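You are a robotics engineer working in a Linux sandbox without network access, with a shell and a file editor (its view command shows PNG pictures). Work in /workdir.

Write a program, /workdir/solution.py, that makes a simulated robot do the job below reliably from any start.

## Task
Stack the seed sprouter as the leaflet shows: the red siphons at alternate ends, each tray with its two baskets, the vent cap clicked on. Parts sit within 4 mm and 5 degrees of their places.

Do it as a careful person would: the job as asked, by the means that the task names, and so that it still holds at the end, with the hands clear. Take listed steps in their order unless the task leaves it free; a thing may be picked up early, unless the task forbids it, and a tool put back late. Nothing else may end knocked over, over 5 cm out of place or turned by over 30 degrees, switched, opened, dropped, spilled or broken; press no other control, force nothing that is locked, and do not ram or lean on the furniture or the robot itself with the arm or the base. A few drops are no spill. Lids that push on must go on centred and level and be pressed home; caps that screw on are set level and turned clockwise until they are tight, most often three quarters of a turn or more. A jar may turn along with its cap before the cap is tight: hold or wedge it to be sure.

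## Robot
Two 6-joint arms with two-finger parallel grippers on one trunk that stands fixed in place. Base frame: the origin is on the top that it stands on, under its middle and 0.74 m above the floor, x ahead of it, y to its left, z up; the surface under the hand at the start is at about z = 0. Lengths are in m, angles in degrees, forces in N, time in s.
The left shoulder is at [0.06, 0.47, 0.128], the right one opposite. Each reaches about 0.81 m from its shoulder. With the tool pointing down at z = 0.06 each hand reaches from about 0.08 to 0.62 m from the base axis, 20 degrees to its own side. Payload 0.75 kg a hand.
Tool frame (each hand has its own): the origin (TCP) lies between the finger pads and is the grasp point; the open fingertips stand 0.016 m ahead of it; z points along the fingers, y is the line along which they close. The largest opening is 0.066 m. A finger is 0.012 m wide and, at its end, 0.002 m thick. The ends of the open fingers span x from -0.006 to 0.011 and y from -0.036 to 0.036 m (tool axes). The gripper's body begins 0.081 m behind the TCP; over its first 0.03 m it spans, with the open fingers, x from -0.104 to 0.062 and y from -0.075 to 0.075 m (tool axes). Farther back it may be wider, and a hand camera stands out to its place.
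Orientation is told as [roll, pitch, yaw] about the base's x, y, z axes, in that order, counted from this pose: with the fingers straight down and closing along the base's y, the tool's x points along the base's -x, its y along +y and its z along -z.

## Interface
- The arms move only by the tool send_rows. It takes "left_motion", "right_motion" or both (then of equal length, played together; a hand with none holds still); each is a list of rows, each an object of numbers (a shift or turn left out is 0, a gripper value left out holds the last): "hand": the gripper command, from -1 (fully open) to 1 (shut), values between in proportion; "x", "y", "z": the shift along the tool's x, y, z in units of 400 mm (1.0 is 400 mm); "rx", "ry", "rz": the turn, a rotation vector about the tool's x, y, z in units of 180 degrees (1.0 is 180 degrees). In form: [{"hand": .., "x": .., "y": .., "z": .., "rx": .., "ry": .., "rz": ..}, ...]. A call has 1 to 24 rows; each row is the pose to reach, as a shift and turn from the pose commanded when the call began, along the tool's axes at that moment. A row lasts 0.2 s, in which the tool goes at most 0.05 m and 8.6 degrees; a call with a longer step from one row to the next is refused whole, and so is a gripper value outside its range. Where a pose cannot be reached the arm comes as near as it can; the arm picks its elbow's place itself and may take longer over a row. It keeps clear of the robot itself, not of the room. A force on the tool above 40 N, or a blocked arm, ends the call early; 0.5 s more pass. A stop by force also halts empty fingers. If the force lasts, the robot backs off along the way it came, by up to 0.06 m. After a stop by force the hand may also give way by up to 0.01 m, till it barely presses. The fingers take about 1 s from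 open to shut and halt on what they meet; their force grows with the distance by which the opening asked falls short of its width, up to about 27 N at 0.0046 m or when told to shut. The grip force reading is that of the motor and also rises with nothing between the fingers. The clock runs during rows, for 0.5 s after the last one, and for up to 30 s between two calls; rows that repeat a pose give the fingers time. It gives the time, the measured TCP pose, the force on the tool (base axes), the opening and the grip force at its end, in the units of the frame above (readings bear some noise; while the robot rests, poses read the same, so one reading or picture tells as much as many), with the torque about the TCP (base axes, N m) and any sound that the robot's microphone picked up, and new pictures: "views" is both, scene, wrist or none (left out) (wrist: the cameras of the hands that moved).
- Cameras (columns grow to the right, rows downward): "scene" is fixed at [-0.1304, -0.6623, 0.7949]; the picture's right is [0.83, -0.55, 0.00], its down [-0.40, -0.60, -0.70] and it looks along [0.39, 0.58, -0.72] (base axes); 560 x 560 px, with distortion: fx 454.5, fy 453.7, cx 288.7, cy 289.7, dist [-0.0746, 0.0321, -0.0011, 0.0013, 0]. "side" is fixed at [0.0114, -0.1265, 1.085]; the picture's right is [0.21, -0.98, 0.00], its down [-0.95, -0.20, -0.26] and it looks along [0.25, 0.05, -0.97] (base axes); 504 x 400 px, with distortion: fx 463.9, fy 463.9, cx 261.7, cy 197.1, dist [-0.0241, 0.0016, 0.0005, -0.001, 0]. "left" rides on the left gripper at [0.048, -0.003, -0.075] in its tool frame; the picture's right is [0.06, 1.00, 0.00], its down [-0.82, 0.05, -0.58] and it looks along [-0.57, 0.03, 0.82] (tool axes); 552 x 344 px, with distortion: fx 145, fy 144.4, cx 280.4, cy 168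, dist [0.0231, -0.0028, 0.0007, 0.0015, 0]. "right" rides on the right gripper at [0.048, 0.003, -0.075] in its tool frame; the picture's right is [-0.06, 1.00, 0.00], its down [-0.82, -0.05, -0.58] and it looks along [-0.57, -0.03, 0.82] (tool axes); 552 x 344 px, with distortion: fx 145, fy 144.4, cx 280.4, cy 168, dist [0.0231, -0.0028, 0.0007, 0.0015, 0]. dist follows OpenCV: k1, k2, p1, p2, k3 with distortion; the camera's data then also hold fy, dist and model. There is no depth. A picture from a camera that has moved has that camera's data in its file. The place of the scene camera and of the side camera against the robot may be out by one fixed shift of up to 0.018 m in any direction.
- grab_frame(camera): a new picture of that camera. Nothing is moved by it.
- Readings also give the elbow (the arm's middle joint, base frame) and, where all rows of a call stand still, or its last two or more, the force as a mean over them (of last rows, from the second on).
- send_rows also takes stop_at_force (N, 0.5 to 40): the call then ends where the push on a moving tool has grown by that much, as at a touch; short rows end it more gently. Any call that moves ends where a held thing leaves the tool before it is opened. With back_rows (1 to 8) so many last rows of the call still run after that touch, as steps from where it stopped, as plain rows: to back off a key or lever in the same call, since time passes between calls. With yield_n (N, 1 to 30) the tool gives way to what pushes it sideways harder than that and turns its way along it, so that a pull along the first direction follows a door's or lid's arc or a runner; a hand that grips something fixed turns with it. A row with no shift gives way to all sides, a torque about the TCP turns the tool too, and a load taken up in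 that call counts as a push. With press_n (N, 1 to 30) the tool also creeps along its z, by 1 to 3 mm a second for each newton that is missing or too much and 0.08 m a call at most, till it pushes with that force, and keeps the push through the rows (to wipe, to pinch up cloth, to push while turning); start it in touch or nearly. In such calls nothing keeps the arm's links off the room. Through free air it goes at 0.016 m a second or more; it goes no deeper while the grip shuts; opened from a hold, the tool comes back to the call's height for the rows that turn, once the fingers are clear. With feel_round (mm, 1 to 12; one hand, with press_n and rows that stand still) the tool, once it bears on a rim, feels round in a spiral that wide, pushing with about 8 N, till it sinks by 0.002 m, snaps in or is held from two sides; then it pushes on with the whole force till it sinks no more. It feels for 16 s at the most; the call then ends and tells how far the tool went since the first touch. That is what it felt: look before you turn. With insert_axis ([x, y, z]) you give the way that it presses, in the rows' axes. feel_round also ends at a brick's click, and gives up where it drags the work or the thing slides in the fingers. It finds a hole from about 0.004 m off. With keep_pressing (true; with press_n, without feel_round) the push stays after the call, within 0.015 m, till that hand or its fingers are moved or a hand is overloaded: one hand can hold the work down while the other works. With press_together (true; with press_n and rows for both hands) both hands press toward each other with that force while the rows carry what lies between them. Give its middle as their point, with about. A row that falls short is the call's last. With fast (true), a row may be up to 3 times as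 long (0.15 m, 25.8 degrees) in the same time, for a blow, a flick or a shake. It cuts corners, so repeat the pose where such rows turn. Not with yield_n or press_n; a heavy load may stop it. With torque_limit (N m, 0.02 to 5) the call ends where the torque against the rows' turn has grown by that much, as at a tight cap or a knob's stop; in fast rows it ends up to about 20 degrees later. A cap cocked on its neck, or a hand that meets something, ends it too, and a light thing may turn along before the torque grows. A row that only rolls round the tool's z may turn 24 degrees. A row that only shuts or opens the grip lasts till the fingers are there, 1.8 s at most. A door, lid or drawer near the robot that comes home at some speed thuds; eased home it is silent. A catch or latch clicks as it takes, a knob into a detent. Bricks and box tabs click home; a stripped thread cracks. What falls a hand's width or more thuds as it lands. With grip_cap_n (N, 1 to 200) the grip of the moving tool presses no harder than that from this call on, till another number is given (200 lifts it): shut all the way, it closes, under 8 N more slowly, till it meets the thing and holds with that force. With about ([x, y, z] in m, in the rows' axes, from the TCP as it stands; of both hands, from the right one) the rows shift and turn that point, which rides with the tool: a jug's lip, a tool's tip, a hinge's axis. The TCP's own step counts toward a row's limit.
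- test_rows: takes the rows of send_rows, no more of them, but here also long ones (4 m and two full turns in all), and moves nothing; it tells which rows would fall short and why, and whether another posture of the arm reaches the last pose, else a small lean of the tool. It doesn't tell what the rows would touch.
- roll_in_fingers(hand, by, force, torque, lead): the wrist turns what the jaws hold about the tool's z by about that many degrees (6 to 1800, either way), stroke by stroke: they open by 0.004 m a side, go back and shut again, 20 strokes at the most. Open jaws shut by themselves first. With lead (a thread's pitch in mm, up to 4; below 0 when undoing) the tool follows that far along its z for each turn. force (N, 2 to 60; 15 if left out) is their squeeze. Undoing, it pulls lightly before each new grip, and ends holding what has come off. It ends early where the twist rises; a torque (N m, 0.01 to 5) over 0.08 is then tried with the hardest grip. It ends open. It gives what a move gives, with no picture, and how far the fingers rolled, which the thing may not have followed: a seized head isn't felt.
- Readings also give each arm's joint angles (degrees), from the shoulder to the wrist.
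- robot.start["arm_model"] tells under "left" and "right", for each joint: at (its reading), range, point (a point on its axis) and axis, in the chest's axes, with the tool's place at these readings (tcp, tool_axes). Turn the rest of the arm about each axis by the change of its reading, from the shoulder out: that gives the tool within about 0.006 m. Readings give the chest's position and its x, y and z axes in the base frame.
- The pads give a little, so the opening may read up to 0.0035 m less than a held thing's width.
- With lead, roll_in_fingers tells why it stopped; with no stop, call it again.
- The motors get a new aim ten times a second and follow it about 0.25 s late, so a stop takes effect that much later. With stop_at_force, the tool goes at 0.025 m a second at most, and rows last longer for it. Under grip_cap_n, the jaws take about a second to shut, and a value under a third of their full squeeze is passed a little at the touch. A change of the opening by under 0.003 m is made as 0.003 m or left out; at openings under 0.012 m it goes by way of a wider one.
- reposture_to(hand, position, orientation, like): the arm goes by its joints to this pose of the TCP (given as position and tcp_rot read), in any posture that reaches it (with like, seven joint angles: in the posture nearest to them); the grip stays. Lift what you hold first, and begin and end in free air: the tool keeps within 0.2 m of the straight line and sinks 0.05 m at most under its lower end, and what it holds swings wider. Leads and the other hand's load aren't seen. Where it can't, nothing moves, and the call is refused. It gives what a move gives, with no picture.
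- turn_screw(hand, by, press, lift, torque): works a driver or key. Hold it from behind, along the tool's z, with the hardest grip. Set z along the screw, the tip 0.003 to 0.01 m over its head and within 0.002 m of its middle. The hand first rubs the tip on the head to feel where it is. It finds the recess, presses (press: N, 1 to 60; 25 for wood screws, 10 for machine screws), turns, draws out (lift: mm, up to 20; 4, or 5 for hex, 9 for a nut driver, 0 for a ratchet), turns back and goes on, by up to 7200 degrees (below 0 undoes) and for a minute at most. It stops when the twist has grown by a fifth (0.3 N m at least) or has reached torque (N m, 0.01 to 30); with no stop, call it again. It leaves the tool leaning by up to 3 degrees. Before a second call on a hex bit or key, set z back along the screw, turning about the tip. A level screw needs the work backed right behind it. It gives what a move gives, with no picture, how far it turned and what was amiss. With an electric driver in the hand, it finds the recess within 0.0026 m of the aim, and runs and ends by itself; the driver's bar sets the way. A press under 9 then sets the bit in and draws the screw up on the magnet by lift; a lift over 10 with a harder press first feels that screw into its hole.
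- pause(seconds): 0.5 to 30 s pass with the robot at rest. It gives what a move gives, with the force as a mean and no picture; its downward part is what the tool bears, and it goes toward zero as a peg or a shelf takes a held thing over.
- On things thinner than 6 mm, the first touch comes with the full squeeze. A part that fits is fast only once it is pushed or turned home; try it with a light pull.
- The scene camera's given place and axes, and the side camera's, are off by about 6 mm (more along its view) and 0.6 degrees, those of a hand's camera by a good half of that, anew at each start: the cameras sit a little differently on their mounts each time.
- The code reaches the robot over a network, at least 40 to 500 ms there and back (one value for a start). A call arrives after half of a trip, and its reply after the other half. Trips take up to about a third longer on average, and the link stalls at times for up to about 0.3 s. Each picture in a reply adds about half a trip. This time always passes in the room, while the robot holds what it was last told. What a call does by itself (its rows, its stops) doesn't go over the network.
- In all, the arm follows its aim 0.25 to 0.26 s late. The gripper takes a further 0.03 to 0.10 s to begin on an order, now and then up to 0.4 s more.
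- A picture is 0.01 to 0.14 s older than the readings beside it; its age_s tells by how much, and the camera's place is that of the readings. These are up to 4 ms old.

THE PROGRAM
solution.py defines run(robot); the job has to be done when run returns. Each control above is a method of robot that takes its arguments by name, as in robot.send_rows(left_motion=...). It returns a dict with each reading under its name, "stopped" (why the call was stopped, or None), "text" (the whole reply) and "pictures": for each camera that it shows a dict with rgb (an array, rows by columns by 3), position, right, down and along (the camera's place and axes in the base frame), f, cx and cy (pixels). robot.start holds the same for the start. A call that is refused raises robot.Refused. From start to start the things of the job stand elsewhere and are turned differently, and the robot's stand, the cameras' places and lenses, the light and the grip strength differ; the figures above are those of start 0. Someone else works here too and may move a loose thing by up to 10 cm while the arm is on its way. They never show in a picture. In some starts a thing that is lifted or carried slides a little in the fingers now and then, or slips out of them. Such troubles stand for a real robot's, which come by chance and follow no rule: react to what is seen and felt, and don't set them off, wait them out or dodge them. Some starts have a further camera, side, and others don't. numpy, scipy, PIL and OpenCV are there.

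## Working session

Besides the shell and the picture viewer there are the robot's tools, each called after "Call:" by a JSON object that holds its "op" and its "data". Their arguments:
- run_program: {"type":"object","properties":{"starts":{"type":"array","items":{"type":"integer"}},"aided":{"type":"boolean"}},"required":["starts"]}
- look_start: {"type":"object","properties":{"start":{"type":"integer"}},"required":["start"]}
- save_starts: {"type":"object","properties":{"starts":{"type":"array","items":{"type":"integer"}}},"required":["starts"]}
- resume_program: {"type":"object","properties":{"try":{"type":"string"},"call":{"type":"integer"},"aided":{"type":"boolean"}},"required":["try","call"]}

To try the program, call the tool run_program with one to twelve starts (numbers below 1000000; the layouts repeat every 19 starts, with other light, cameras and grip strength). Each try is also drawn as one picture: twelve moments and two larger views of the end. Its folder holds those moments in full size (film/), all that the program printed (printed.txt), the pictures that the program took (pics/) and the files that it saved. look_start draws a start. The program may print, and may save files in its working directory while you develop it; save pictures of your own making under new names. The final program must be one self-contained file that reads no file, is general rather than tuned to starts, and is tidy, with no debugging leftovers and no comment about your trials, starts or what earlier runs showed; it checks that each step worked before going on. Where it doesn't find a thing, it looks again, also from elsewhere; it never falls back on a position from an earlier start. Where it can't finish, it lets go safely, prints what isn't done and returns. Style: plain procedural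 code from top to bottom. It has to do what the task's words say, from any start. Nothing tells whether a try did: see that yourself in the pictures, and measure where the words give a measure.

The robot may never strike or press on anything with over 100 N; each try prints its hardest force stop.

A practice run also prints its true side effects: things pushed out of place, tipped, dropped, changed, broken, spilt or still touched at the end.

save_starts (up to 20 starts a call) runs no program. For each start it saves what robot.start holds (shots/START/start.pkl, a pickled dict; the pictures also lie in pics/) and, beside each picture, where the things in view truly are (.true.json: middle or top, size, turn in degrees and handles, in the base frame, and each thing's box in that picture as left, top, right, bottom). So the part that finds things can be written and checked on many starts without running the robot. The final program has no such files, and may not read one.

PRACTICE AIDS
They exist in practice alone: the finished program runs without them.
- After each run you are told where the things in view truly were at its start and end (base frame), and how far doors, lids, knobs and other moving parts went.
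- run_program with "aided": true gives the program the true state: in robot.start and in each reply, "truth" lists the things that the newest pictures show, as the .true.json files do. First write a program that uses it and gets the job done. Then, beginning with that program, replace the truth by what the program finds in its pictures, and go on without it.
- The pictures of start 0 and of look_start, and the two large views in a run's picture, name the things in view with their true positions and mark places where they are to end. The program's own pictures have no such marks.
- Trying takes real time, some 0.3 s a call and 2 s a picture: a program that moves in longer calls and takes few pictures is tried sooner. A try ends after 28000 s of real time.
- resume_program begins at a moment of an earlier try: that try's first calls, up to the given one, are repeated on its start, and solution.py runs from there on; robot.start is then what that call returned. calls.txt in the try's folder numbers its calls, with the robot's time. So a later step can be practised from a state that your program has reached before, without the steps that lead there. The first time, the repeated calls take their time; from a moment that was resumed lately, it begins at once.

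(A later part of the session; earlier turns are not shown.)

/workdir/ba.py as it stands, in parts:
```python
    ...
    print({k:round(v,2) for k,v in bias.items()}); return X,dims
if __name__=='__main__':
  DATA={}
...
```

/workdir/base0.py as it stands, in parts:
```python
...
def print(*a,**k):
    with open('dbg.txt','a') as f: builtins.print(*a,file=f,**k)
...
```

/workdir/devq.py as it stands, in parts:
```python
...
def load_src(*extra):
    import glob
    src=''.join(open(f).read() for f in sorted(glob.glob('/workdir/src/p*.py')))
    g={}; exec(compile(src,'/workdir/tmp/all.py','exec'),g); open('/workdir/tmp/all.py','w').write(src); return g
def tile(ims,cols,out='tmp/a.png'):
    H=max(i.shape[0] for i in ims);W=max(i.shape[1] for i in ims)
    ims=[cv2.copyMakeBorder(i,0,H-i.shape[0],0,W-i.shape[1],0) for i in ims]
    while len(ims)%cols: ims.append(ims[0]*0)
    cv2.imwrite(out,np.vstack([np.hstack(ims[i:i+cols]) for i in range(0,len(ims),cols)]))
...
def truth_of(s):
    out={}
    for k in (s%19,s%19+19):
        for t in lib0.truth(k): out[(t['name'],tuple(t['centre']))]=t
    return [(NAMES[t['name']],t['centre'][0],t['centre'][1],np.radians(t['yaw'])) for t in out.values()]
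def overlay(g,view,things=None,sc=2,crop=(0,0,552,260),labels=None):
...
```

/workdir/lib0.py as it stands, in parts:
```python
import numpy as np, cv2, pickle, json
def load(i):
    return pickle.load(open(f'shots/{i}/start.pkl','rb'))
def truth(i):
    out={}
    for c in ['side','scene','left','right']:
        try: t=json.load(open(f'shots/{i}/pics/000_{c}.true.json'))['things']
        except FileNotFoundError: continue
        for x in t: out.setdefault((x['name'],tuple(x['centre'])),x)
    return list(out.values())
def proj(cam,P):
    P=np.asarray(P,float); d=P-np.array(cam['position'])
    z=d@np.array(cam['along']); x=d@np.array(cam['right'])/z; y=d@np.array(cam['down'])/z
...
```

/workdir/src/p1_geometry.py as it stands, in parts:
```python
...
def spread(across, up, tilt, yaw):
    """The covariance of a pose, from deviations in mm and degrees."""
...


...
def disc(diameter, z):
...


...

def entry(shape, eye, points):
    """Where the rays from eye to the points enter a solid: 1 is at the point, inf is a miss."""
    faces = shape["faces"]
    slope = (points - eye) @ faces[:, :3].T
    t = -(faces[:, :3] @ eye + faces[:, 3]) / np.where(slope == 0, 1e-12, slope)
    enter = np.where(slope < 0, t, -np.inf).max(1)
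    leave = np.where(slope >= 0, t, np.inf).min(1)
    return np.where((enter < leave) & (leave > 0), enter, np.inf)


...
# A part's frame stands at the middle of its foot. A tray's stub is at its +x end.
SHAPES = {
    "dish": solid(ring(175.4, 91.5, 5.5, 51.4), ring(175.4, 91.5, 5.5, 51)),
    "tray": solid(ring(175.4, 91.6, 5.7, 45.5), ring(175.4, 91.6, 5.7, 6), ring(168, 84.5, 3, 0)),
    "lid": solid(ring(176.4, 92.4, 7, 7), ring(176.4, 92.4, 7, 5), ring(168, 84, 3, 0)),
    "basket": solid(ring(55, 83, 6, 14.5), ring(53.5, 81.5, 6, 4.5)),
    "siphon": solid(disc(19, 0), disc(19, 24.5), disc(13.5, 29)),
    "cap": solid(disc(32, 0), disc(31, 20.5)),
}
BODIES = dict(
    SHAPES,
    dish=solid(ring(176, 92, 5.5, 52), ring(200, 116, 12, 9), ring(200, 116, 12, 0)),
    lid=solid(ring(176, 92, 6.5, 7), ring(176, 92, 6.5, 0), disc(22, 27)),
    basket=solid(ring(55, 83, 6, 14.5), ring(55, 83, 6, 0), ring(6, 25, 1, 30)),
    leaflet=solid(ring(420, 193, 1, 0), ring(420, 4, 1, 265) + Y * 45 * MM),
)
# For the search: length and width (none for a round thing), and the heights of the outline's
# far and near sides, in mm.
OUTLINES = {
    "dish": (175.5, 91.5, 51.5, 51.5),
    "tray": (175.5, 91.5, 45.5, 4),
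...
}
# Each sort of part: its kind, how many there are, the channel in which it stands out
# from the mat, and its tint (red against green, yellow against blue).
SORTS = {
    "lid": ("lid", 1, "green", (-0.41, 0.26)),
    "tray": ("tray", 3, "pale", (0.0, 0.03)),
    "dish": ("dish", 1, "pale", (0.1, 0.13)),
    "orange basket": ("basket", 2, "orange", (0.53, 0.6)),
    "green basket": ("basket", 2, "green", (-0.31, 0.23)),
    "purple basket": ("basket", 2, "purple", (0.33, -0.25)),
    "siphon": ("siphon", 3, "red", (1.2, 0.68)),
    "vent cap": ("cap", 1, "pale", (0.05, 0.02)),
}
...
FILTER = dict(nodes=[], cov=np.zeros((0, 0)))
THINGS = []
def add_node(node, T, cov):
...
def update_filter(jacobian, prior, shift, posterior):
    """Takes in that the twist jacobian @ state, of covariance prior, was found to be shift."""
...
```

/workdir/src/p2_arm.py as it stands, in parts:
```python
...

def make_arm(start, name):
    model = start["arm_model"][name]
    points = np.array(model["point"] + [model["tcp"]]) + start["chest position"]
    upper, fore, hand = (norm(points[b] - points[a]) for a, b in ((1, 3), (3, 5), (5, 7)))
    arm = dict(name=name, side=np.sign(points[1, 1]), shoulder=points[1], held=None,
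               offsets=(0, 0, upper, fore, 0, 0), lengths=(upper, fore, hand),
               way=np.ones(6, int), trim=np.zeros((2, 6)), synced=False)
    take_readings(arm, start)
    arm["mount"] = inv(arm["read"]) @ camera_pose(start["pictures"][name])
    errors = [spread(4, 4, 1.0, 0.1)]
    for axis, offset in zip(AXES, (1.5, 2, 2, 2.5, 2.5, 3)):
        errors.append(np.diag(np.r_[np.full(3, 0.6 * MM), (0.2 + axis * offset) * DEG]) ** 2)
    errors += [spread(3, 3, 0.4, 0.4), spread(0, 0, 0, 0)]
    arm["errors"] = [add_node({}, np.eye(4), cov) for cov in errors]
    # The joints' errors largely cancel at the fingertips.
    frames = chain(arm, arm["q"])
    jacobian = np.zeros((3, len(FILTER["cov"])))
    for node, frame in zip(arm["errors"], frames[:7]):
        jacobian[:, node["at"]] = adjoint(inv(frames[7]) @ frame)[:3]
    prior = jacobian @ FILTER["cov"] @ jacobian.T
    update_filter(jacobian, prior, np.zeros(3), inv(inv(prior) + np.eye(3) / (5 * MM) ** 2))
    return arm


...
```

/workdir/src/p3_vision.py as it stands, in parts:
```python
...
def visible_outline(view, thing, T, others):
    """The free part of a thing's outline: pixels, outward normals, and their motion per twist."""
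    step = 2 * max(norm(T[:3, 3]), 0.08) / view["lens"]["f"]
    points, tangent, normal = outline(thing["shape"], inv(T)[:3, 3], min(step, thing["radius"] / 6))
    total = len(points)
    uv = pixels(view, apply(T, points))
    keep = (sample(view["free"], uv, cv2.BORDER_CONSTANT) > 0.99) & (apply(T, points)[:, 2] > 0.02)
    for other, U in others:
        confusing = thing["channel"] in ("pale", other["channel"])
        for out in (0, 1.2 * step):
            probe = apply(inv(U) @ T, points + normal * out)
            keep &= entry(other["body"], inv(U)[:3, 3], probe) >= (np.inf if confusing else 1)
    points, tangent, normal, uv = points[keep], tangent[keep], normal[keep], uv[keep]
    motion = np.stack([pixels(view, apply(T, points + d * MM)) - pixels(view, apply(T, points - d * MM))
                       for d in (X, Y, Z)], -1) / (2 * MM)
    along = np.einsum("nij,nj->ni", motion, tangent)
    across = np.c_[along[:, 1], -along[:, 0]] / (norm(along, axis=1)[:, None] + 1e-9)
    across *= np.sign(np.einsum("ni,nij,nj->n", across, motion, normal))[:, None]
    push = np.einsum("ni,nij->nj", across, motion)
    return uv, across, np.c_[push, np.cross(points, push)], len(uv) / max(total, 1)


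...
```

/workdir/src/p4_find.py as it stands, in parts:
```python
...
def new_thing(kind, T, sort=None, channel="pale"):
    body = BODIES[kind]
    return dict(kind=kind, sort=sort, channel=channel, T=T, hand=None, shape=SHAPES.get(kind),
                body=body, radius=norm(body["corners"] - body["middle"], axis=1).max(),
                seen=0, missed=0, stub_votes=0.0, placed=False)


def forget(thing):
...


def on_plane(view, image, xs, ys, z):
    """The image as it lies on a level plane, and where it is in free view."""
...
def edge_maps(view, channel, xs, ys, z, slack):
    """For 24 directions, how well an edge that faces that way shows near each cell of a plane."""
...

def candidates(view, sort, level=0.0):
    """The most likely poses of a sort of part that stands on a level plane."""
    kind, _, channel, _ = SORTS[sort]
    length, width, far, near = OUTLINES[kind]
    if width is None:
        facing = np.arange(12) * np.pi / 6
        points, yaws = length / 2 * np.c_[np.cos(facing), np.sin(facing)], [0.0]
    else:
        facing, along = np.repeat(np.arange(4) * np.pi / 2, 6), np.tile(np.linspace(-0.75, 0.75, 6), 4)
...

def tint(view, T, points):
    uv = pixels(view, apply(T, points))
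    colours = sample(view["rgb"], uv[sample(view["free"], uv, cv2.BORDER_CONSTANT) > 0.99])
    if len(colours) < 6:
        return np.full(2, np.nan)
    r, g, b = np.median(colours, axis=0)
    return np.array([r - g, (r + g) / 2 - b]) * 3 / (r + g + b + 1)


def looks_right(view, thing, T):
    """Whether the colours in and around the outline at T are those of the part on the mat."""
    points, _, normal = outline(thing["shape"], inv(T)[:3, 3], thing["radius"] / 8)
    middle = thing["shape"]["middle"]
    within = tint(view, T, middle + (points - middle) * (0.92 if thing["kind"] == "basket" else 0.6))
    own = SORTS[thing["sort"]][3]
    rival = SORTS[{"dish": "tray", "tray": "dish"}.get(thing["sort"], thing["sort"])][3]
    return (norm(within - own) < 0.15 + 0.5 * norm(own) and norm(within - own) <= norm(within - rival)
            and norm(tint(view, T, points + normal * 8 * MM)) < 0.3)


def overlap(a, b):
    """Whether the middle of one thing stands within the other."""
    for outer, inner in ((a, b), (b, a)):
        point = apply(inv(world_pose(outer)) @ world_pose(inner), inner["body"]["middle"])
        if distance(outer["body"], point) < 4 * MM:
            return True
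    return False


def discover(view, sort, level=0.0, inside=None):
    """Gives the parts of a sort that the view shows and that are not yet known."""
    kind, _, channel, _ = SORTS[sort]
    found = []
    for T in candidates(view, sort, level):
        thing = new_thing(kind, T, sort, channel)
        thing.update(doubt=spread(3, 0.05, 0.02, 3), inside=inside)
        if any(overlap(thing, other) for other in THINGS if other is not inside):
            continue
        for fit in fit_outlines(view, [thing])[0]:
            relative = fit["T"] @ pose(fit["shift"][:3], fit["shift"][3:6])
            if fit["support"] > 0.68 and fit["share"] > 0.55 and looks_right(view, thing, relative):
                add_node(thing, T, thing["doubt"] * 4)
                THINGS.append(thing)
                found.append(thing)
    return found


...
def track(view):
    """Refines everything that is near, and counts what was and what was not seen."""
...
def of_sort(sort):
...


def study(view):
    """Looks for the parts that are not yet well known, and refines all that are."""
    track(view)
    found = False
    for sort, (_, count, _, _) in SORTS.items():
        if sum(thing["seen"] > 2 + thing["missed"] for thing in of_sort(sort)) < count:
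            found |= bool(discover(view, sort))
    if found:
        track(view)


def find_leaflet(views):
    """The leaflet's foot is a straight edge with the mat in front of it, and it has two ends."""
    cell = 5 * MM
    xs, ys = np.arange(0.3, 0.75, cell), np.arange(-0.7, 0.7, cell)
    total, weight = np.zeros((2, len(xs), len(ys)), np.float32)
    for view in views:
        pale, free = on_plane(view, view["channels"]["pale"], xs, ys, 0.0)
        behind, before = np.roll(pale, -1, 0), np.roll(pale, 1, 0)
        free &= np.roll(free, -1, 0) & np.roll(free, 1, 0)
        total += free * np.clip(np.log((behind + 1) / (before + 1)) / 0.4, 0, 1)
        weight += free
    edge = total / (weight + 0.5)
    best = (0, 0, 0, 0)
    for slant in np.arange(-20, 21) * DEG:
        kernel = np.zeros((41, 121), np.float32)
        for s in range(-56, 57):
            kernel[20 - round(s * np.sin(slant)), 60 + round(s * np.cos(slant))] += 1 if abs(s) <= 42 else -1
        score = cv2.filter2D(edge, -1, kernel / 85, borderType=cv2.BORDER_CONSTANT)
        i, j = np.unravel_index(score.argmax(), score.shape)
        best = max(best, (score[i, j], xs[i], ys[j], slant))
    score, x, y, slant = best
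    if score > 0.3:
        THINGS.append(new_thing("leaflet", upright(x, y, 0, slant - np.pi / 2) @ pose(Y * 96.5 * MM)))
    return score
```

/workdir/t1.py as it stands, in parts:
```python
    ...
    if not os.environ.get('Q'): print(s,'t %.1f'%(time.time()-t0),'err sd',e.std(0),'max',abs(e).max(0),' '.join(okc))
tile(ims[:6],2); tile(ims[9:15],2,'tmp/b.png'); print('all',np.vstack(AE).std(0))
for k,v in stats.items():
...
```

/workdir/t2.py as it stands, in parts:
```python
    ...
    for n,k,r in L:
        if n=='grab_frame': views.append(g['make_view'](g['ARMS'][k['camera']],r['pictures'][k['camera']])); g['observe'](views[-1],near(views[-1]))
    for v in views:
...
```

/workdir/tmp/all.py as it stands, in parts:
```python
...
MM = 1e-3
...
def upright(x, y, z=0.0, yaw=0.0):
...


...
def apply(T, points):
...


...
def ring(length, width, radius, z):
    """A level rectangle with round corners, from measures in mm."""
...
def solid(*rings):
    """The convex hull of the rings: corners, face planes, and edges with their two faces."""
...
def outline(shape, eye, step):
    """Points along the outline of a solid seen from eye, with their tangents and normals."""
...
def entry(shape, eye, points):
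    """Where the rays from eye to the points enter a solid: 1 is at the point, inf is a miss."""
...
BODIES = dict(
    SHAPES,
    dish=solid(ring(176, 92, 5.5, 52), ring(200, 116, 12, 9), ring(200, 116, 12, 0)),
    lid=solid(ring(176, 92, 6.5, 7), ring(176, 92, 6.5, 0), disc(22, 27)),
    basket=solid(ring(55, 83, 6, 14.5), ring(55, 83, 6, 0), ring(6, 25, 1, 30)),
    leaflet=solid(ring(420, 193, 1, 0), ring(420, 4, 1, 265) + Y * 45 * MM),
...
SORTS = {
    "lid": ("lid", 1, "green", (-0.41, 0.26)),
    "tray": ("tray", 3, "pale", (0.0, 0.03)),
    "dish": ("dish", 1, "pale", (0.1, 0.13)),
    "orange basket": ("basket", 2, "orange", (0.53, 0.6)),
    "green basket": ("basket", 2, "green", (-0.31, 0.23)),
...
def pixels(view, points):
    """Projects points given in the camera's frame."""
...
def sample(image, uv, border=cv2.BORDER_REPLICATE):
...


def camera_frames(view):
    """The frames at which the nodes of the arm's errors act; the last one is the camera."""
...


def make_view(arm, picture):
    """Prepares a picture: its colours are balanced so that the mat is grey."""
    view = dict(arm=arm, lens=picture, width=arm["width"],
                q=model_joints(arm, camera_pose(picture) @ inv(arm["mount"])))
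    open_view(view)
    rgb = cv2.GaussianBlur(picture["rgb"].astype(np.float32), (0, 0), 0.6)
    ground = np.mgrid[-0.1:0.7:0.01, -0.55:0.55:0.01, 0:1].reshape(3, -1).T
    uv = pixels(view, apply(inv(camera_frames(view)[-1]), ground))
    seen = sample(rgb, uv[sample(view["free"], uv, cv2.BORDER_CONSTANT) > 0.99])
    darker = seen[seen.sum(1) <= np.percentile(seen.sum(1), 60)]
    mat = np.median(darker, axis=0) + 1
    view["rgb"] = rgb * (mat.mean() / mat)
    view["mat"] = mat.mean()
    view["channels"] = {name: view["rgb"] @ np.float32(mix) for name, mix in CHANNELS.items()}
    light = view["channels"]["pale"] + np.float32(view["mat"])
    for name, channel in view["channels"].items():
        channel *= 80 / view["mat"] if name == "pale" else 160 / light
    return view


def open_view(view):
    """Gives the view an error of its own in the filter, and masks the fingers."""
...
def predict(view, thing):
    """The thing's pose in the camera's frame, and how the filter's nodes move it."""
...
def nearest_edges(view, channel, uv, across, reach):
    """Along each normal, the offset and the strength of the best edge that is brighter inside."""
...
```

View /workdir/tmp/a.png

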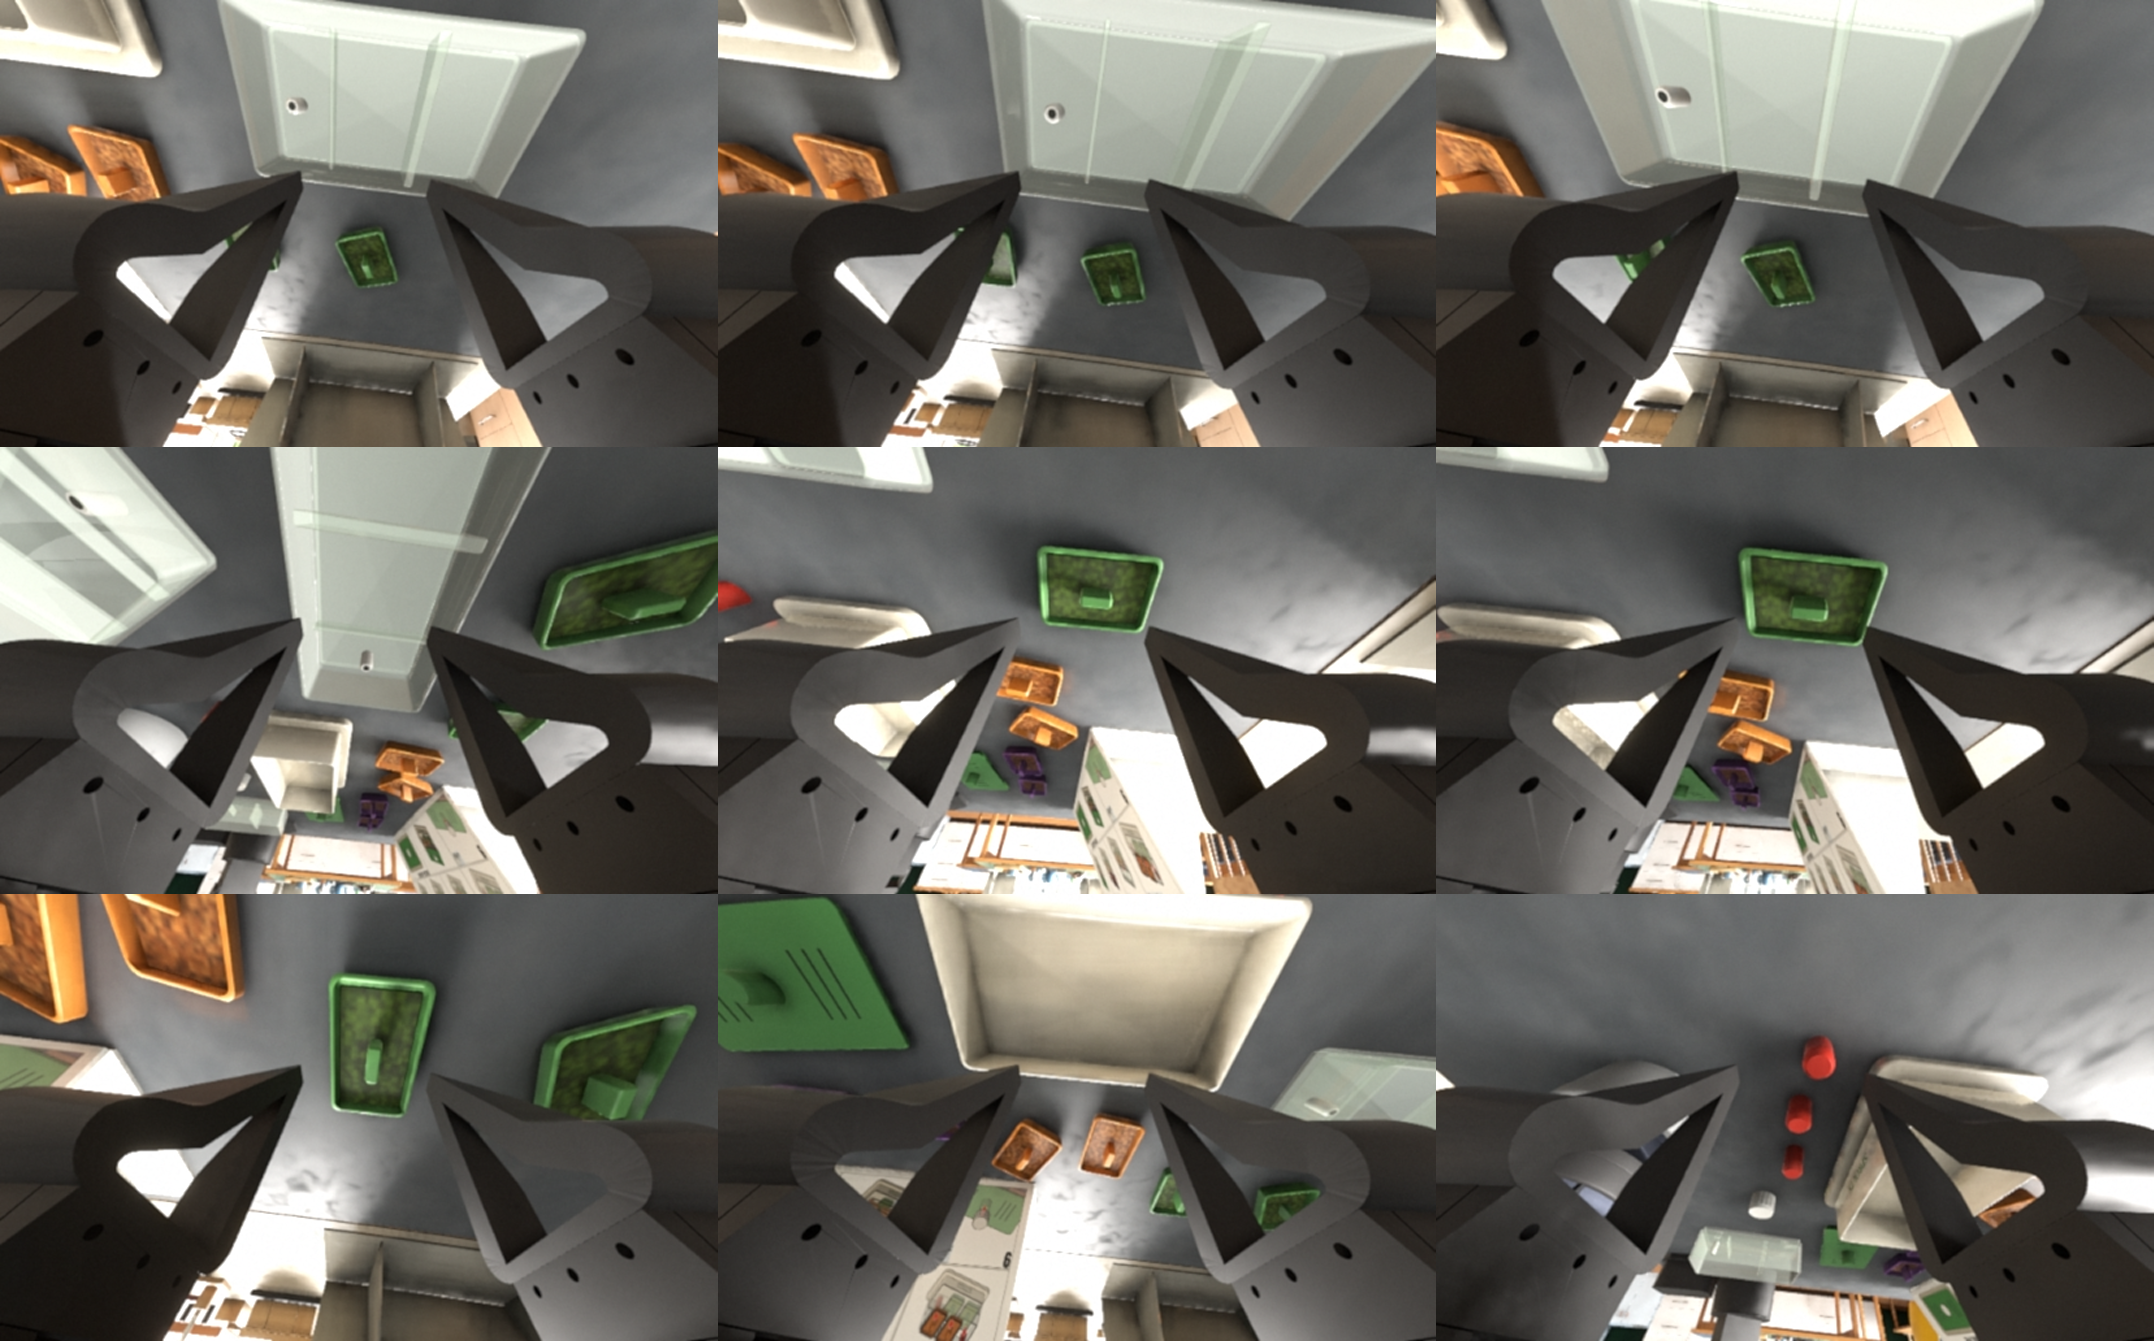

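```bash
cd /workdir && export OMP_NUM_THREADS=1 && cat > t7.py <<'E'
from devq import *
g=load_src(); globals().update(g)
D=pickle.load(open('tmp/views.pkl','rb'))
f=lambda d:[[ring(d[0],d[1],d[2],d[3]),ring(d[4],d[5],d[2],6)],[ring(d[6],d[7],d[8],d[9]),ring(d[10],d[11],d[8],d[12])]]
d0=np.array([175.4,91.5,5.5,51.4,175.4,91.5,200,116,12,6,200,116,0]); sd=np.array([1,1,2,1,3,3,2,2,4,4,2,2,1.]); d=d0.copy(); nd=len(d)
def outl(S,eye,step):
    front=S['planes'][:,:3]@eye+S['planes'][:,3]>0; E=S['edges'][front[S['edges'][:,2]]!=front[S['edges'][:,3]]]
    A=S['corners'][E[:,0]]; Dd=S['corners'][E[:,1]]-A; L=norm(Dd,axis=1); end=np.cumsum(L); s=np.arange(step/2,L.sum(),step); k=np.searchsorted(end,s)
    return E[k,0],E[k,1],((L[k]-end[k]+s)/L[k])[:,None]
TR={s:truth_of(s) for s in range(12)}
for it,reach in enumerate((2.5,2,1.5,1,1,1)):
    SS=[solid(*p) for p in f(d)]; JJ=[];RR=[];ZZ=[]
    for pi,S in enumerate(SS):
      Vd=[np.vstack(f(d+0.01*e)[pi])-S['corners'] for e in np.eye(nd)]
      for v in D:
        for n,x,y,yaw in TR[v['s']]:
            if n!='dish': continue
            T=inv(v['C'])@upright(x,y,0,yaw)
            if norm(T[:3,3])>0.42: continue
            eye=inv(T)[:3,3]; P,Dn,N=outline(S,eye,0.003); a,b,w=outl(S,eye,0.003); uv=pixels(v,apply(T,P))
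            keep=(sample(v['free'],uv,cv2.BORDER_CONSTANT)>0.99)&(apply(T,P)[:,2]>0.02)&np.isinf(entry(SS[1-pi],eye,P+N*0.002))&np.isinf(entry(SS[1-pi],eye,P))
            for n2,x2,y2,yaw2 in TR[v['s']]:
                if (x2,y2)!=(x,y) and np.hypot(x-x2,y-y2)<0.25:
                    U=inv(v['C'])@upright(x2,y2,0,yaw2); keep&=np.isinf(entry(BODIES[SORTS[n2][0] if n2!='leaflet' else n2],inv(U)[:3,3],apply(inv(U)@T,P+N*0.003)))
            if keep.sum()<6: continue
            P,Dn,N,uv,a,b,w=[q[keep] for q in (P,Dn,N,uv,a,b,w)]
            M=np.stack([pixels(v,apply(T,P+e*MM))-pixels(v,apply(T,P-e*MM)) for e in (X,Y,Z)],-1)/(2*MM); al=np.einsum('nij,nj->ni',M,Dn); ac=np.c_[al[:,1],-al[:,0]]/norm(al,axis=1)[:,None]; ac*=np.sign(np.einsum('ni,nij,nj->n',ac,M,N))[:,None]
            push=np.einsum('ni,nij->nj',ac,M); off,st=nearest_edges(v,'pale',uv,ac,np.full(len(uv),reach*1.)); ok=st>2
            JJ.append(np.c_[np.array([((V[a]*(1-w)+V[b]*w)*push).sum(1)/0.01 for V in Vd]).T,np.ones(len(uv))][ok]); RR.append(off[ok]); ZZ.append(P[ok,2])
    J=np.vstack(JJ); r=np.concatenate(RR); z=np.concatenate(ZZ); x=np.zeros(nd+1); W0=1/np.r_[sd,0.3]**2
    for k in range(6):
        w=1/(1+((J@x-r)/0.5)**2)/10; x=np.linalg.solve((J.T*w)@J+np.diag(W0),(J.T*w)@r+W0*np.r_[d0-d,0])
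    d+=x[:nd]; e=J@x-r
    print(d,'bias %.2f'%x[-1],len(r))
for lo,hi in ((-1,.003),(.003,.012),(.012,.045),(.045,1)):
    m=(z>lo)&(z<=hi); print(lo,m.sum(),np.percentile(e[m],[5,10,25,50,75,90,95]))
E
python t7.py
```

```text
[176.01  91.78   5.85  51.31 176.19  92.8  199.38 116.19  14.36   9.17 198.06 115.71   1.74] bias 0.11 26392
[175.98  91.72   5.82  51.34 176.06  92.73 199.35 116.21  14.17   9.37 197.38 115.64   1.74] bias 0.11 26095
[175.91  91.67   5.73  51.35 175.93  92.6  199.41 116.18  14.1    9.3  196.8  115.57   1.67] bias 0.13 25998
[175.89  91.65   5.73  51.31 175.8   92.46 199.53 116.19  14.14   9.13 196.01 115.51   1.63] bias 0.14 25825
[175.91  91.63   5.72  51.3  175.73  92.52 199.47 116.13  14.02   9.14 195.   115.66   1.9 ] bias 0.16 25713
[175.92  91.63   5.74  51.3  175.78  92.38 199.46 116.14  14.12   9.18 194.17 115.72   2.14] bias 0.15 25612
-1 6909 [-1.16 -0.79 -0.36  0.04  0.46  0.88  1.16]
0.003 9205 [-0.83 -0.61 -0.31 -0.    0.33  0.67  0.95]
0.012 721 [-0.88 -0.6  -0.32 -0.04  0.32  0.69  0.95]
0.045 8777 [-0.79 -0.58 -0.3  -0.03  0.25  0.55  0.8 ]
```

```bash
cd /workdir && export OMP_NUM_THREADS=1 && python - <<'E'
import re
p='src/p1_geometry.py'; s=open(p).read()
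s=s.replace('''def entry(shape, eye, points):''','''def silhouette(pieces, eye, step):
    """The outline of a thing that is made of several solids."""
    parts = []
    for piece in pieces:
        points, tangent, normal = outline(piece, eye, step)
        clear = np.ones(len(points), bool)
        for other in pieces:
            if other is not piece:
                clear &= np.isinf(entry(other, eye, points + normal * step / 2))
        parts.append(np.c_[points, tangent, normal][clear])
    return np.hsplit(np.vstack(parts), 3)


def entry(shape, eye, points):''')
a=s.index('SHAPES = {'); b=s.index('# For the search')
s=s[:a]+'''SHAPES = {
    "dish": [solid(ring(175.8, 91.6, 5.7, 51.3), ring(175.8, 92, 5.7, 6)),
             solid(ring(199.5, 116, 14, 9.2), ring(197, 115.5, 14, 1.8))],
    "tray": [solid(ring(175.4, 91.6, 5.7, 45.5), ring(175.4, 91.6, 5.7, 6), ring(168, 84.5, 3, 0))],
    "lid": [solid(ring(176.4, 92.4, 7, 7), ring(176.4, 92.4, 7, 5), ring(168, 84, 3, 0))],
    "basket": [solid(ring(55, 83, 6, 14.5), ring(53.5, 81.5, 6, 4.5))],
    "siphon": [solid(disc(19, 0), disc(19, 24.5), disc(13.5, 29))],
    "cap": [solid(disc(32, 0), disc(31, 20.5))],
}
BODIES = {
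    "dish": solid(ring(176, 92, 5.5, 52), ring(200, 116, 12, 9), ring(200, 116, 12, 0)),
    "tray": SHAPES["tray"][0],
    "lid": solid(ring(176, 92, 6.5, 7), ring(176, 92, 6.5, 0), disc(22, 27)),
    "basket": solid(ring(55, 83, 6, 14.5), ring(55, 83, 6, 0), ring(6, 25, 1, 30)),
    "siphon": SHAPES["siphon"][0],
    "cap": SHAPES["cap"][0],
    "leaflet": solid(ring(420, 193, 1, 0), ring(420, 4, 1, 265) + Y * 45 * MM),
}
'''+s[b:]
s=s.replace('''    "dish": (175.5, 91.5, 51.5, 51.5),''','''    "dish": (175.5, 91.5, 51.5, -12),''')
open(p,'w').write(s)
p='src/p3_vision.py'; s=open(p).read()
s=s.replace('''    points, tangent, normal = outline(thing["shape"], inv(T)[:3, 3], min(step, thing["radius"] / 6))
''','''    step = min(step, thing["radius"] / 6)
    points, tangent, normal = silhouette(thing["shape"], inv(T)[:3, 3], step)
''')
open(p,'w').write(s)
E
grep -n "shape" src/p4_find.py
```

```text
5:    return dict(kind=kind, sort=sort, channel=channel, T=T, hand=None, shape=SHAPES.get(kind),
83:    points, _, normal = outline(thing["shape"], inv(T)[:3, 3], thing["radius"] / 8)
84:    middle = thing["shape"]["middle"]
122:    holes = np.mgrid[-3:3.1, -3:3.1, 0:1].reshape(3, -1).T * MM
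139:    near = [thing for thing in THINGS if thing["shape"] and thing["hand"] in (None, view["arm"])
187:        i, j = np.unravel_index(score.argmax(), score.shape)
```

```bash
cd /workdir && export OMP_NUM_THREADS=1 && python - <<'E'
p='src/p1_geometry.py'; s=open(p).read()
a=s.index('# For the search'); b=s.index('# Each sort of part')
s=s[:a]+'''# For the search: length, width and height of a part's upper and lower edge, in mm.
OUTLINES = {
    "dish": ((175.5, 91.5, 51.5), (199, 116, 5)),
    "tray": ((175.5, 91.5, 45.5), (175.5, 91.5, 4)),
    "lid": ((176, 92, 7), (176, 92, 5)),
    "basket": ((55, 83, 14.5), (55, 83, 5)),
    "siphon": ((19, 19, 25), (19, 19, 0)),
    "cap": ((32, 32, 20.5), (32, 32, 0)),
}
ROUND = ("siphon", "cap")
'''+s[b:]
s=s.replace('''    "lid": ("lid", 1, "green", (-0.41, 0.26)),
    "tray": ("tray", 3, "pale", (0.0, 0.03)),
    "dish": ("dish", 1, "pale", (0.1, 0.13)),
''','''    "lid": ("lid", 1, "green", (-0.41, 0.26)),
''').replace('''    "vent cap": ("cap", 1''','''    "dish": ("dish", 1, "pale", (0.1, 0.13)),
    "tray": ("tray", 3, "pale", (0.0, 0.03)),
    "vent cap": ("cap", 1''')
open(p,'w').write(s)
p='src/p4_find.py'; s=open(p).read()
a=s.index('def candidates('); b=s.index('def tint(')
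s=s[:a]+'''def candidates(view, sort, level):
    """The most likely poses of a sort of part that stands on a level plane."""
    kind, _, channel, _ = SORTS[sort]
    rings = np.array(OUTLINES[kind]) * MM + Z * level
    if kind in ROUND:
        facing, along, yaws = np.arange(12) * np.pi / 6, 0, [0.0]
    else:
        facing, along = np.repeat(np.arange(4) * np.pi / 2, 6), np.tile(np.linspace(-0.75, 0.75, 6), 4)
        yaws = np.arange(0, 180, 6) * DEG
    unit = np.array([np.cos(facing) - along * np.sin(facing), np.sin(facing) + along * np.cos(facing)])
    cell, cells, border = 2.5 * MM, 170, 48
    eye = camera_frames(view)[-1][:3, 3]
    xs, ys = (eye[k] + np.arange(-cells, cells + 1) * cell for k in (0, 1))
    maps = [edge_maps(view, channel, xs, ys, z, 5 if length > 0.1 else 3) for length, _, z in rings]
    inside, free = on_plane(view, view["channels"][channel], xs, ys, (level + rings[0, 2]) / 2)
    likely = cv2.dilate(inside * free, np.ones((7, 7))) > (100 if channel == "pale" else 10)
    stride = 1 if kind in ROUND else 2
    i, j = np.array(np.nonzero(likely[border:-border:stride, border:-border:stride])) * stride + border
    found = []
    for yaw in yaws:
        angle, edges, outward = facing + yaw, [], []
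        for (length, width, z), edge_map in zip(rings, maps):
            offsets = upright(0, 0, 0, yaw)[:2, :2] @ (unit * [[length], [width]]) / 2 / cell
            I, J = np.round(offsets)[:, None].astype(int) + np.array([i, j])[:, :, None]
            edges.append(edge_map[np.round(angle * 12 / np.pi).astype(int) % 24, I, J])
            outward.append(((I - cells) * np.cos(angle) + (J - cells) * np.sin(angle)) / (eye[2] - z))
        edge = np.where(outward[0] > outward[1], *edges)
        score = np.nan_to_num(edge, nan=0.25).mean(1) * (np.isnan(edge).mean(1) < 0.45)
        found += [(score[k], xs[i[k]], ys[j[k]], yaw) for k in np.nonzero(score > 0.4)[0]]
    best = []
    for _, x, y, yaw in sorted(found, reverse=True):
        if len(best) < 6 and all(np.hypot(x - T[0, 3], y - T[1, 3]) > 15 * MM for T in best):
            best.append(upright(x, y, level, yaw))
    return best


'''+s[b:]
a=s.index('def looks_right('); b=s.index('def overlap(')
s=s[:a]+'''def looks_right(view, thing, T):
    """Whether the colours in and around the outline at T are those of the part on the mat."""
    points, _, normal = silhouette(thing["shape"], inv(T)[:3, 3], thing["radius"] / 8)
    middle = thing["shape"][0]["middle"]
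    within = tint(view, T, middle + (points - middle) * (0.92 if thing["kind"] == "basket" else 0.6))
    own = SORTS[thing["sort"]][3]
    return (norm(within - own) < 0.15 + 0.5 * norm(own)
            and norm(tint(view, T, points + normal * 8 * MM)) < 0.3)


'''+s[b:]
s=s.replace('''                add_node(thing, T, thing["doubt"] * 4)
                THINGS.append(thing)
                found.append(thing)
    return found
''','''                add_node(thing, T, spread(100, 0.05, 0.02, 60))
                jacobian = predict(view, thing)[1][[0, 1, 5]]
                narrow_filter(jacobian, np.diag([4 * MM, 4 * MM, 4 * DEG]) ** 2)
                THINGS.append(thing)
                found.append(thing)
    return found
''')
a=s.index('def study('); b=s.index('def find_leaflet(')
s=s[:a]+'''def merit(thing):
    """How much speaks for a thing being there."""
    return thing["seen"] - 2 * thing["missed"] - 9 * (thing["kind"] == "tray" and thing["stub_votes"] < 0.1)


def study(views, sorts):
    """Goes through the views, finds the parts of these sorts, and keeps the best of each."""
    for thing in THINGS:
        thing.update(seen=0, missed=0, stub_votes=0.0)
    for view in views:
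        open_view(view)
        track(view)
        wanted = [sort for sort in sorts if sum(merit(thing) > 2 for thing in of_sort(sort)) < SORTS[sort][1]]
        if sum((discover(view, sort) for sort in wanted), []):
            track(view)
        for thing in list(THINGS):
            if thing["missed"] > thing["seen"]:
                forget(thing)
    for sort in sorts:
        for rank, thing in enumerate(sorted(of_sort(sort), key=merit, reverse=True)):
            if rank >= SORTS[sort][1] or merit(thing) < 1:
                forget(thing)


'''+s[b:]
open(p,'w').write(s)
p='src/p1_geometry.py'; s=open(p).read()
s=s.rstrip('\n')+'''


def narrow_filter(jacobian, cov):
    """Takes in that the twist jacobian @ state is known to within cov."""
    prior = jacobian @ FILTER["cov"] @ jacobian.T
    update_filter(jacobian, prior, np.zeros(len(cov)), inv(inv(prior) + inv(cov)))


'''
open(p,'w').write(s)
p='src/p2_arm.py'; s=open(p).read()
s=s.replace('''    prior = jacobian @ FILTER["cov"] @ jacobian.T
    update_filter(jacobian, prior, np.zeros(3), inv(inv(prior) + np.eye(3) / (5 * MM) ** 2))
''','''    narrow_filter(jacobian, np.eye(3) * (5 * MM) ** 2)
''')
open(p,'w').write(s)
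E
cat > t6.py <<'E'
from devq import *
import time,os
DEG=np.pi/180
run=os.environ.get('R','009')
def report(g,TR):
    out=[]; used=set(); P=[];Q=[]
    for t in g['THINGS']:
        c=[(np.hypot(x-t['T'][0,3],y-t['T'][1,3]),i) for i,(n,x,y,yaw) in enumerate(TR) if n==(t['sort'] or 'leaflet')]
        d,i=min(c) if c else (9,0); e=g['wrap'](g['yaw_of'](t['T'])-TR[i][3])/DEG
        if t['kind'] in ('siphon','cap'): e=0
        elif t['kind']!='tray': e=(e+90)%180-90
        if d>0.025 or abs(e)>4: out.append(f"\n   FALSE {t['sort']} {t['T'][:2,3]} d={d:.3f} yaw {e:.1f} seen {t['seen']} missed {t['missed']} votes {t['stub_votes']:.2f}")
        else:
            used.add(i); out.append(f"{(t['sort'] or 'LEAF')[:3]}:{t['seen']}/{t['missed']}"+('v%.1f'%t['stub_votes'] if t['kind']=='tray' else ''))
            if t['sort']: P.append(t['T'][:2,3]); Q.append(TR[i][1:3])
    P=np.array(P);Q=np.array(Q); A=np.array([[[1,0,-q[1]],[0,1,q[0]]] for q in Q]).reshape(-1,3); e=(P-Q).ravel(); x=np.linalg.lstsq(A,e,rcond=None)[0]; e=(e-A@x)*1e3
    return 'gauge %s max %.1f '%(x*[1e3,1e3,57.3],abs(e).max())+' '.join(sorted(out,key=lambda o:o[0]=='\n'))+(' MISSING '+str([TR[i][:3] for i in range(len(TR)) if i not in used]) if len(used)<len(TR) else '')
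if __name__=='__main__':
  for s in map(int,sys.argv[1:]):
    g=load_src(); exec(os.environ.get('X',''),g); L=pickle.load(open(f'runs/{run}_start{s}/log.pkl','rb')); t0=time.time()
    for n in ('left','right'): g['ARMS'][n]=g['make_arm'](L[0][2],n)
    TR=truth_of(s); ims=[]
    views=[g['make_view'](g['ARMS'][k['camera']],r['pictures'][k['camera']]) for n,k,r in L if n=='grab_frame']
    S=g['SORTS']
    g['study'](views,[k for k in S if S[k][2]!='pale'])
    if os.environ.get('V'): print(s,'pass1',report(g,TR))
    g['FILTER']['cov']*=2
    sc=g['find_leaflet'](views)
    g['study'](views,list(S))
    print(s,'t %.1f'%(time.time()-t0),'leaf %.2f'%sc,report(g,TR),flush=True)
    if s==int(sys.argv[-1]):
      for v in views:
        g['open_view'](v); g['track'](v); ims.append(overlay(g,v,[t for t in g['THINGS'] if t['shape']],labels={id(t):'%.2f'%t['fit']['support'] for t in g['THINGS'] if t.get('fit')},sc=2,crop=(0,0,552,220)))
  tile(ims[:6],2); tile(ims[9:15],2,'tmp/b.png')
E
(python t6.py 0 1 2 3 4 5 > tmp/o1.txt 2>&1 &  python t6.py 6 7 8 9 10 11 > tmp/o2.txt 2>&1; wait); cat tmp/o1.txt tmp/o2.txt
```

```text
0 t 19.0 leaf 0.82 gauge [14.45 -4.1  -0.31] max 2.3 ora:18/0 ora:16/0 gre:10/0 pur:10/0 gre:5/0 sip:10/0 sip:10/0 lid:9/0 pur:7/0 LEA:0/0 dis:16/0 tra:12/0v1.9 sip:9/0 ven:10/0 tra:4/0v0.7 tra:4/0v0.6
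1 t 19.2 leaf 0.73 gauge [-14.55   0.96  -1.22] max 2.1 lid:13/0 ora:11/0 gre:12/0 ora:16/0 sip:8/0 sip:7/0 sip:6/0 gre:6/0 pur:9/0 pur:4/0 LEA:0/0 dis:20/0 tra:10/0v1.7 ven:12/0 tra:4/0v1.0 tra:4/0v0.9
2 t 17.5 leaf 0.90 gauge [-3.38  4.04 -0.19] max 1.4 lid:12/0 ora:12/0 gre:7/0 ora:11/0 gre:4/0 sip:14/0 sip:10/0 pur:6/0 pur:3/0 LEA:0/0 dis:20/0 tra:14/0v2.9 sip:12/0 ven:12/0 tra:5/0v0.8 tra:9/0v1.2 MISSING [('siphon', 0.114, 0.082)]
3 t 21.3 leaf 0.88 gauge [ 2.92 -4.72  0.37] max 1.8 ora:11/0 gre:8/0 sip:13/0 sip:13/0 ora:10/0 gre:2/0 sip:8/0 lid:9/0 pur:8/0 pur:5/0 LEA:0/0 dis:19/0 tra:12/0v2.3 ven:13/0 tra:7/0v1.5 tra:5/0v1.5 MISSING [('tray', 0.152, -0.178), ('green basket', 0.514, 0.355), ('siphon', 0.217, 0.083)]
4 t 19.3 leaf 0.85 gauge [ 4.54  8.2  -1.18] max 1.6 ora:18/0 gre:5/0 pur:13/0 ora:18/0 gre:8/0 sip:8/0 sip:8/0 sip:7/0 lid:6/0 pur:7/0 LEA:0/0 dis:20/0 tra:12/0v1.8 ven:9/0 tra:4/0v1.0 tra:4/0v1.0
5 t 17.1 leaf 0.82 gauge [-6.74  2.39 -0.24] max 1.9 ora:8/0 gre:9/0 gre:5/0 sip:13/0 ora:10/0 sip:8/0 sip:8/0 pur:8/0 lid:10/0 pur:6/0 LEA:0/0 dis:18/0 tra:10/0v1.7 tra:5/0v1.3 ven:9/0 tra:4/0v1.2
6 t 18.7 leaf 0.83 gauge [-0.43  0.75  0.32] max 1.5 ora:10/0 gre:9/0 sip:15/0 ora:8/0 sip:11/0 sip:12/0 pur:7/0 lid:9/0 pur:6/0 LEA:0/0 dis:19/0 tra:12/0v2.2 ven:6/0 tra:4/0v0.7 tra:3/0v0.7 MISSING [('green basket', 0.658, 0.178)]
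7 t 15.8 leaf 0.79 gauge [ 4.44  0.62 -0.56] max 1.7 ora:11/0 gre:8/0 sip:13/0 ora:7/0 sip:9/0 sip:11/0 lid:9/0 pur:7/0 pur:4/0 LEA:0/0 gre:5/0 dis:20/0 tra:11/0v1.8 ven:14/0 tra:7/0v1.6 MISSING [('tray', 0.178, -0.27)]
8 t 16.8 leaf 0.80 gauge [ 4.71  0.02 -0.28] max 2.3 lid:12/0 ora:8/0 gre:8/0 sip:13/0 ora:9/0 gre:7/0 sip:11/0 sip:10/0 pur:5/0 pur:6/0 LEA:0/0 dis:18/1 tra:13/0v2.0 ven:9/0 tra:7/0v1.3 tra:5/0v1.3
9 t 19.1 leaf 0.75 gauge [-5.12 -2.28  0.41] max 1.8 ora:10/0 sip:14/0 sip:13/0 ora:10/0 gre:6/0 sip:11/0 lid:9/0 pur:6/0 pur:6/0 LEA:0/0 gre:6/0 dis:20/0 tra:11/0v2.0 ven:9/0 tra:4/0v0.7 tra:4/0v0.8
10 t 19.5 leaf 0.80 gauge [2.14 1.01 0.19] max 2.6 lid:12/0 ora:12/0 gre:9/0 pur:12/0 ora:20/0 gre:8/0 sip:9/0 sip:8/0 sip:6/0 pur:6/0 LEA:0/0 tra:12/0v1.8 dis:17/0 ven:10/0 tra:4/0v0.6 tra:5/0v0.7 MISSING [('dish', 0.272, 0.034), ('green basket', 0.49, 0.207), ('tray', 0.137, 0.258)]
11 t 18.5 leaf 0.89 gauge [ 0.08  7.68 -1.13] max 2.8 ora:11/1 ora:15/0 gre:9/0 gre:4/0 sip:8/0 sip:6/0 sip:7/0 lid:9/0 pur:11/0 pur:7/0 LEA:0/0 dis:16/0 tra:11/0v2.0 tra:4/0v1.0 ven:7/0 tra:4/0v0.7 MISSING [('siphon', 0.016, 0.093), ('green basket', 0.484, 0.108)]
```

```bash
cd /workdir && export OMP_NUM_THREADS=1 && python - <<'E'
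s=open('devq.py').read()
s=s.replace("""        for t in lib0.truth(k): out[(t['name'],tuple(t['centre']))]=t""","""        for t in lib0.truth(k):
            if not any(o['name']==t['name'] and np.hypot(*np.subtract(o['centre'],t['centre'])[:2])<0.01 for o in out.values()): out[(t['name'],tuple(t['centre']))]=t""")
open('devq.py','w').write(s)
E
python t6.py 7; python - <<'E'
import cv2
im=cv2.imread('/workdir/tmp/b.png'); cv2.imwrite('/workdir/tmp/b.png',cv2.resize(im,None,fx=0.7,fy=0.7,interpolation=cv2.INTER_AREA))
E
```

```text
7 t 21.3 leaf 0.79 gauge [ 4.44  0.62 -0.56] max 1.7 ora:11/0 gre:8/0 sip:13/0 ora:7/0 sip:9/0 sip:11/0 lid:9/0 pur:7/0 pur:4/0 LEA:0/0 gre:5/0 dis:20/0 tra:11/0v1.8 ven:14/0 tra:7/0v1.6 MISSING [('tray', 0.178, -0.27)]
```

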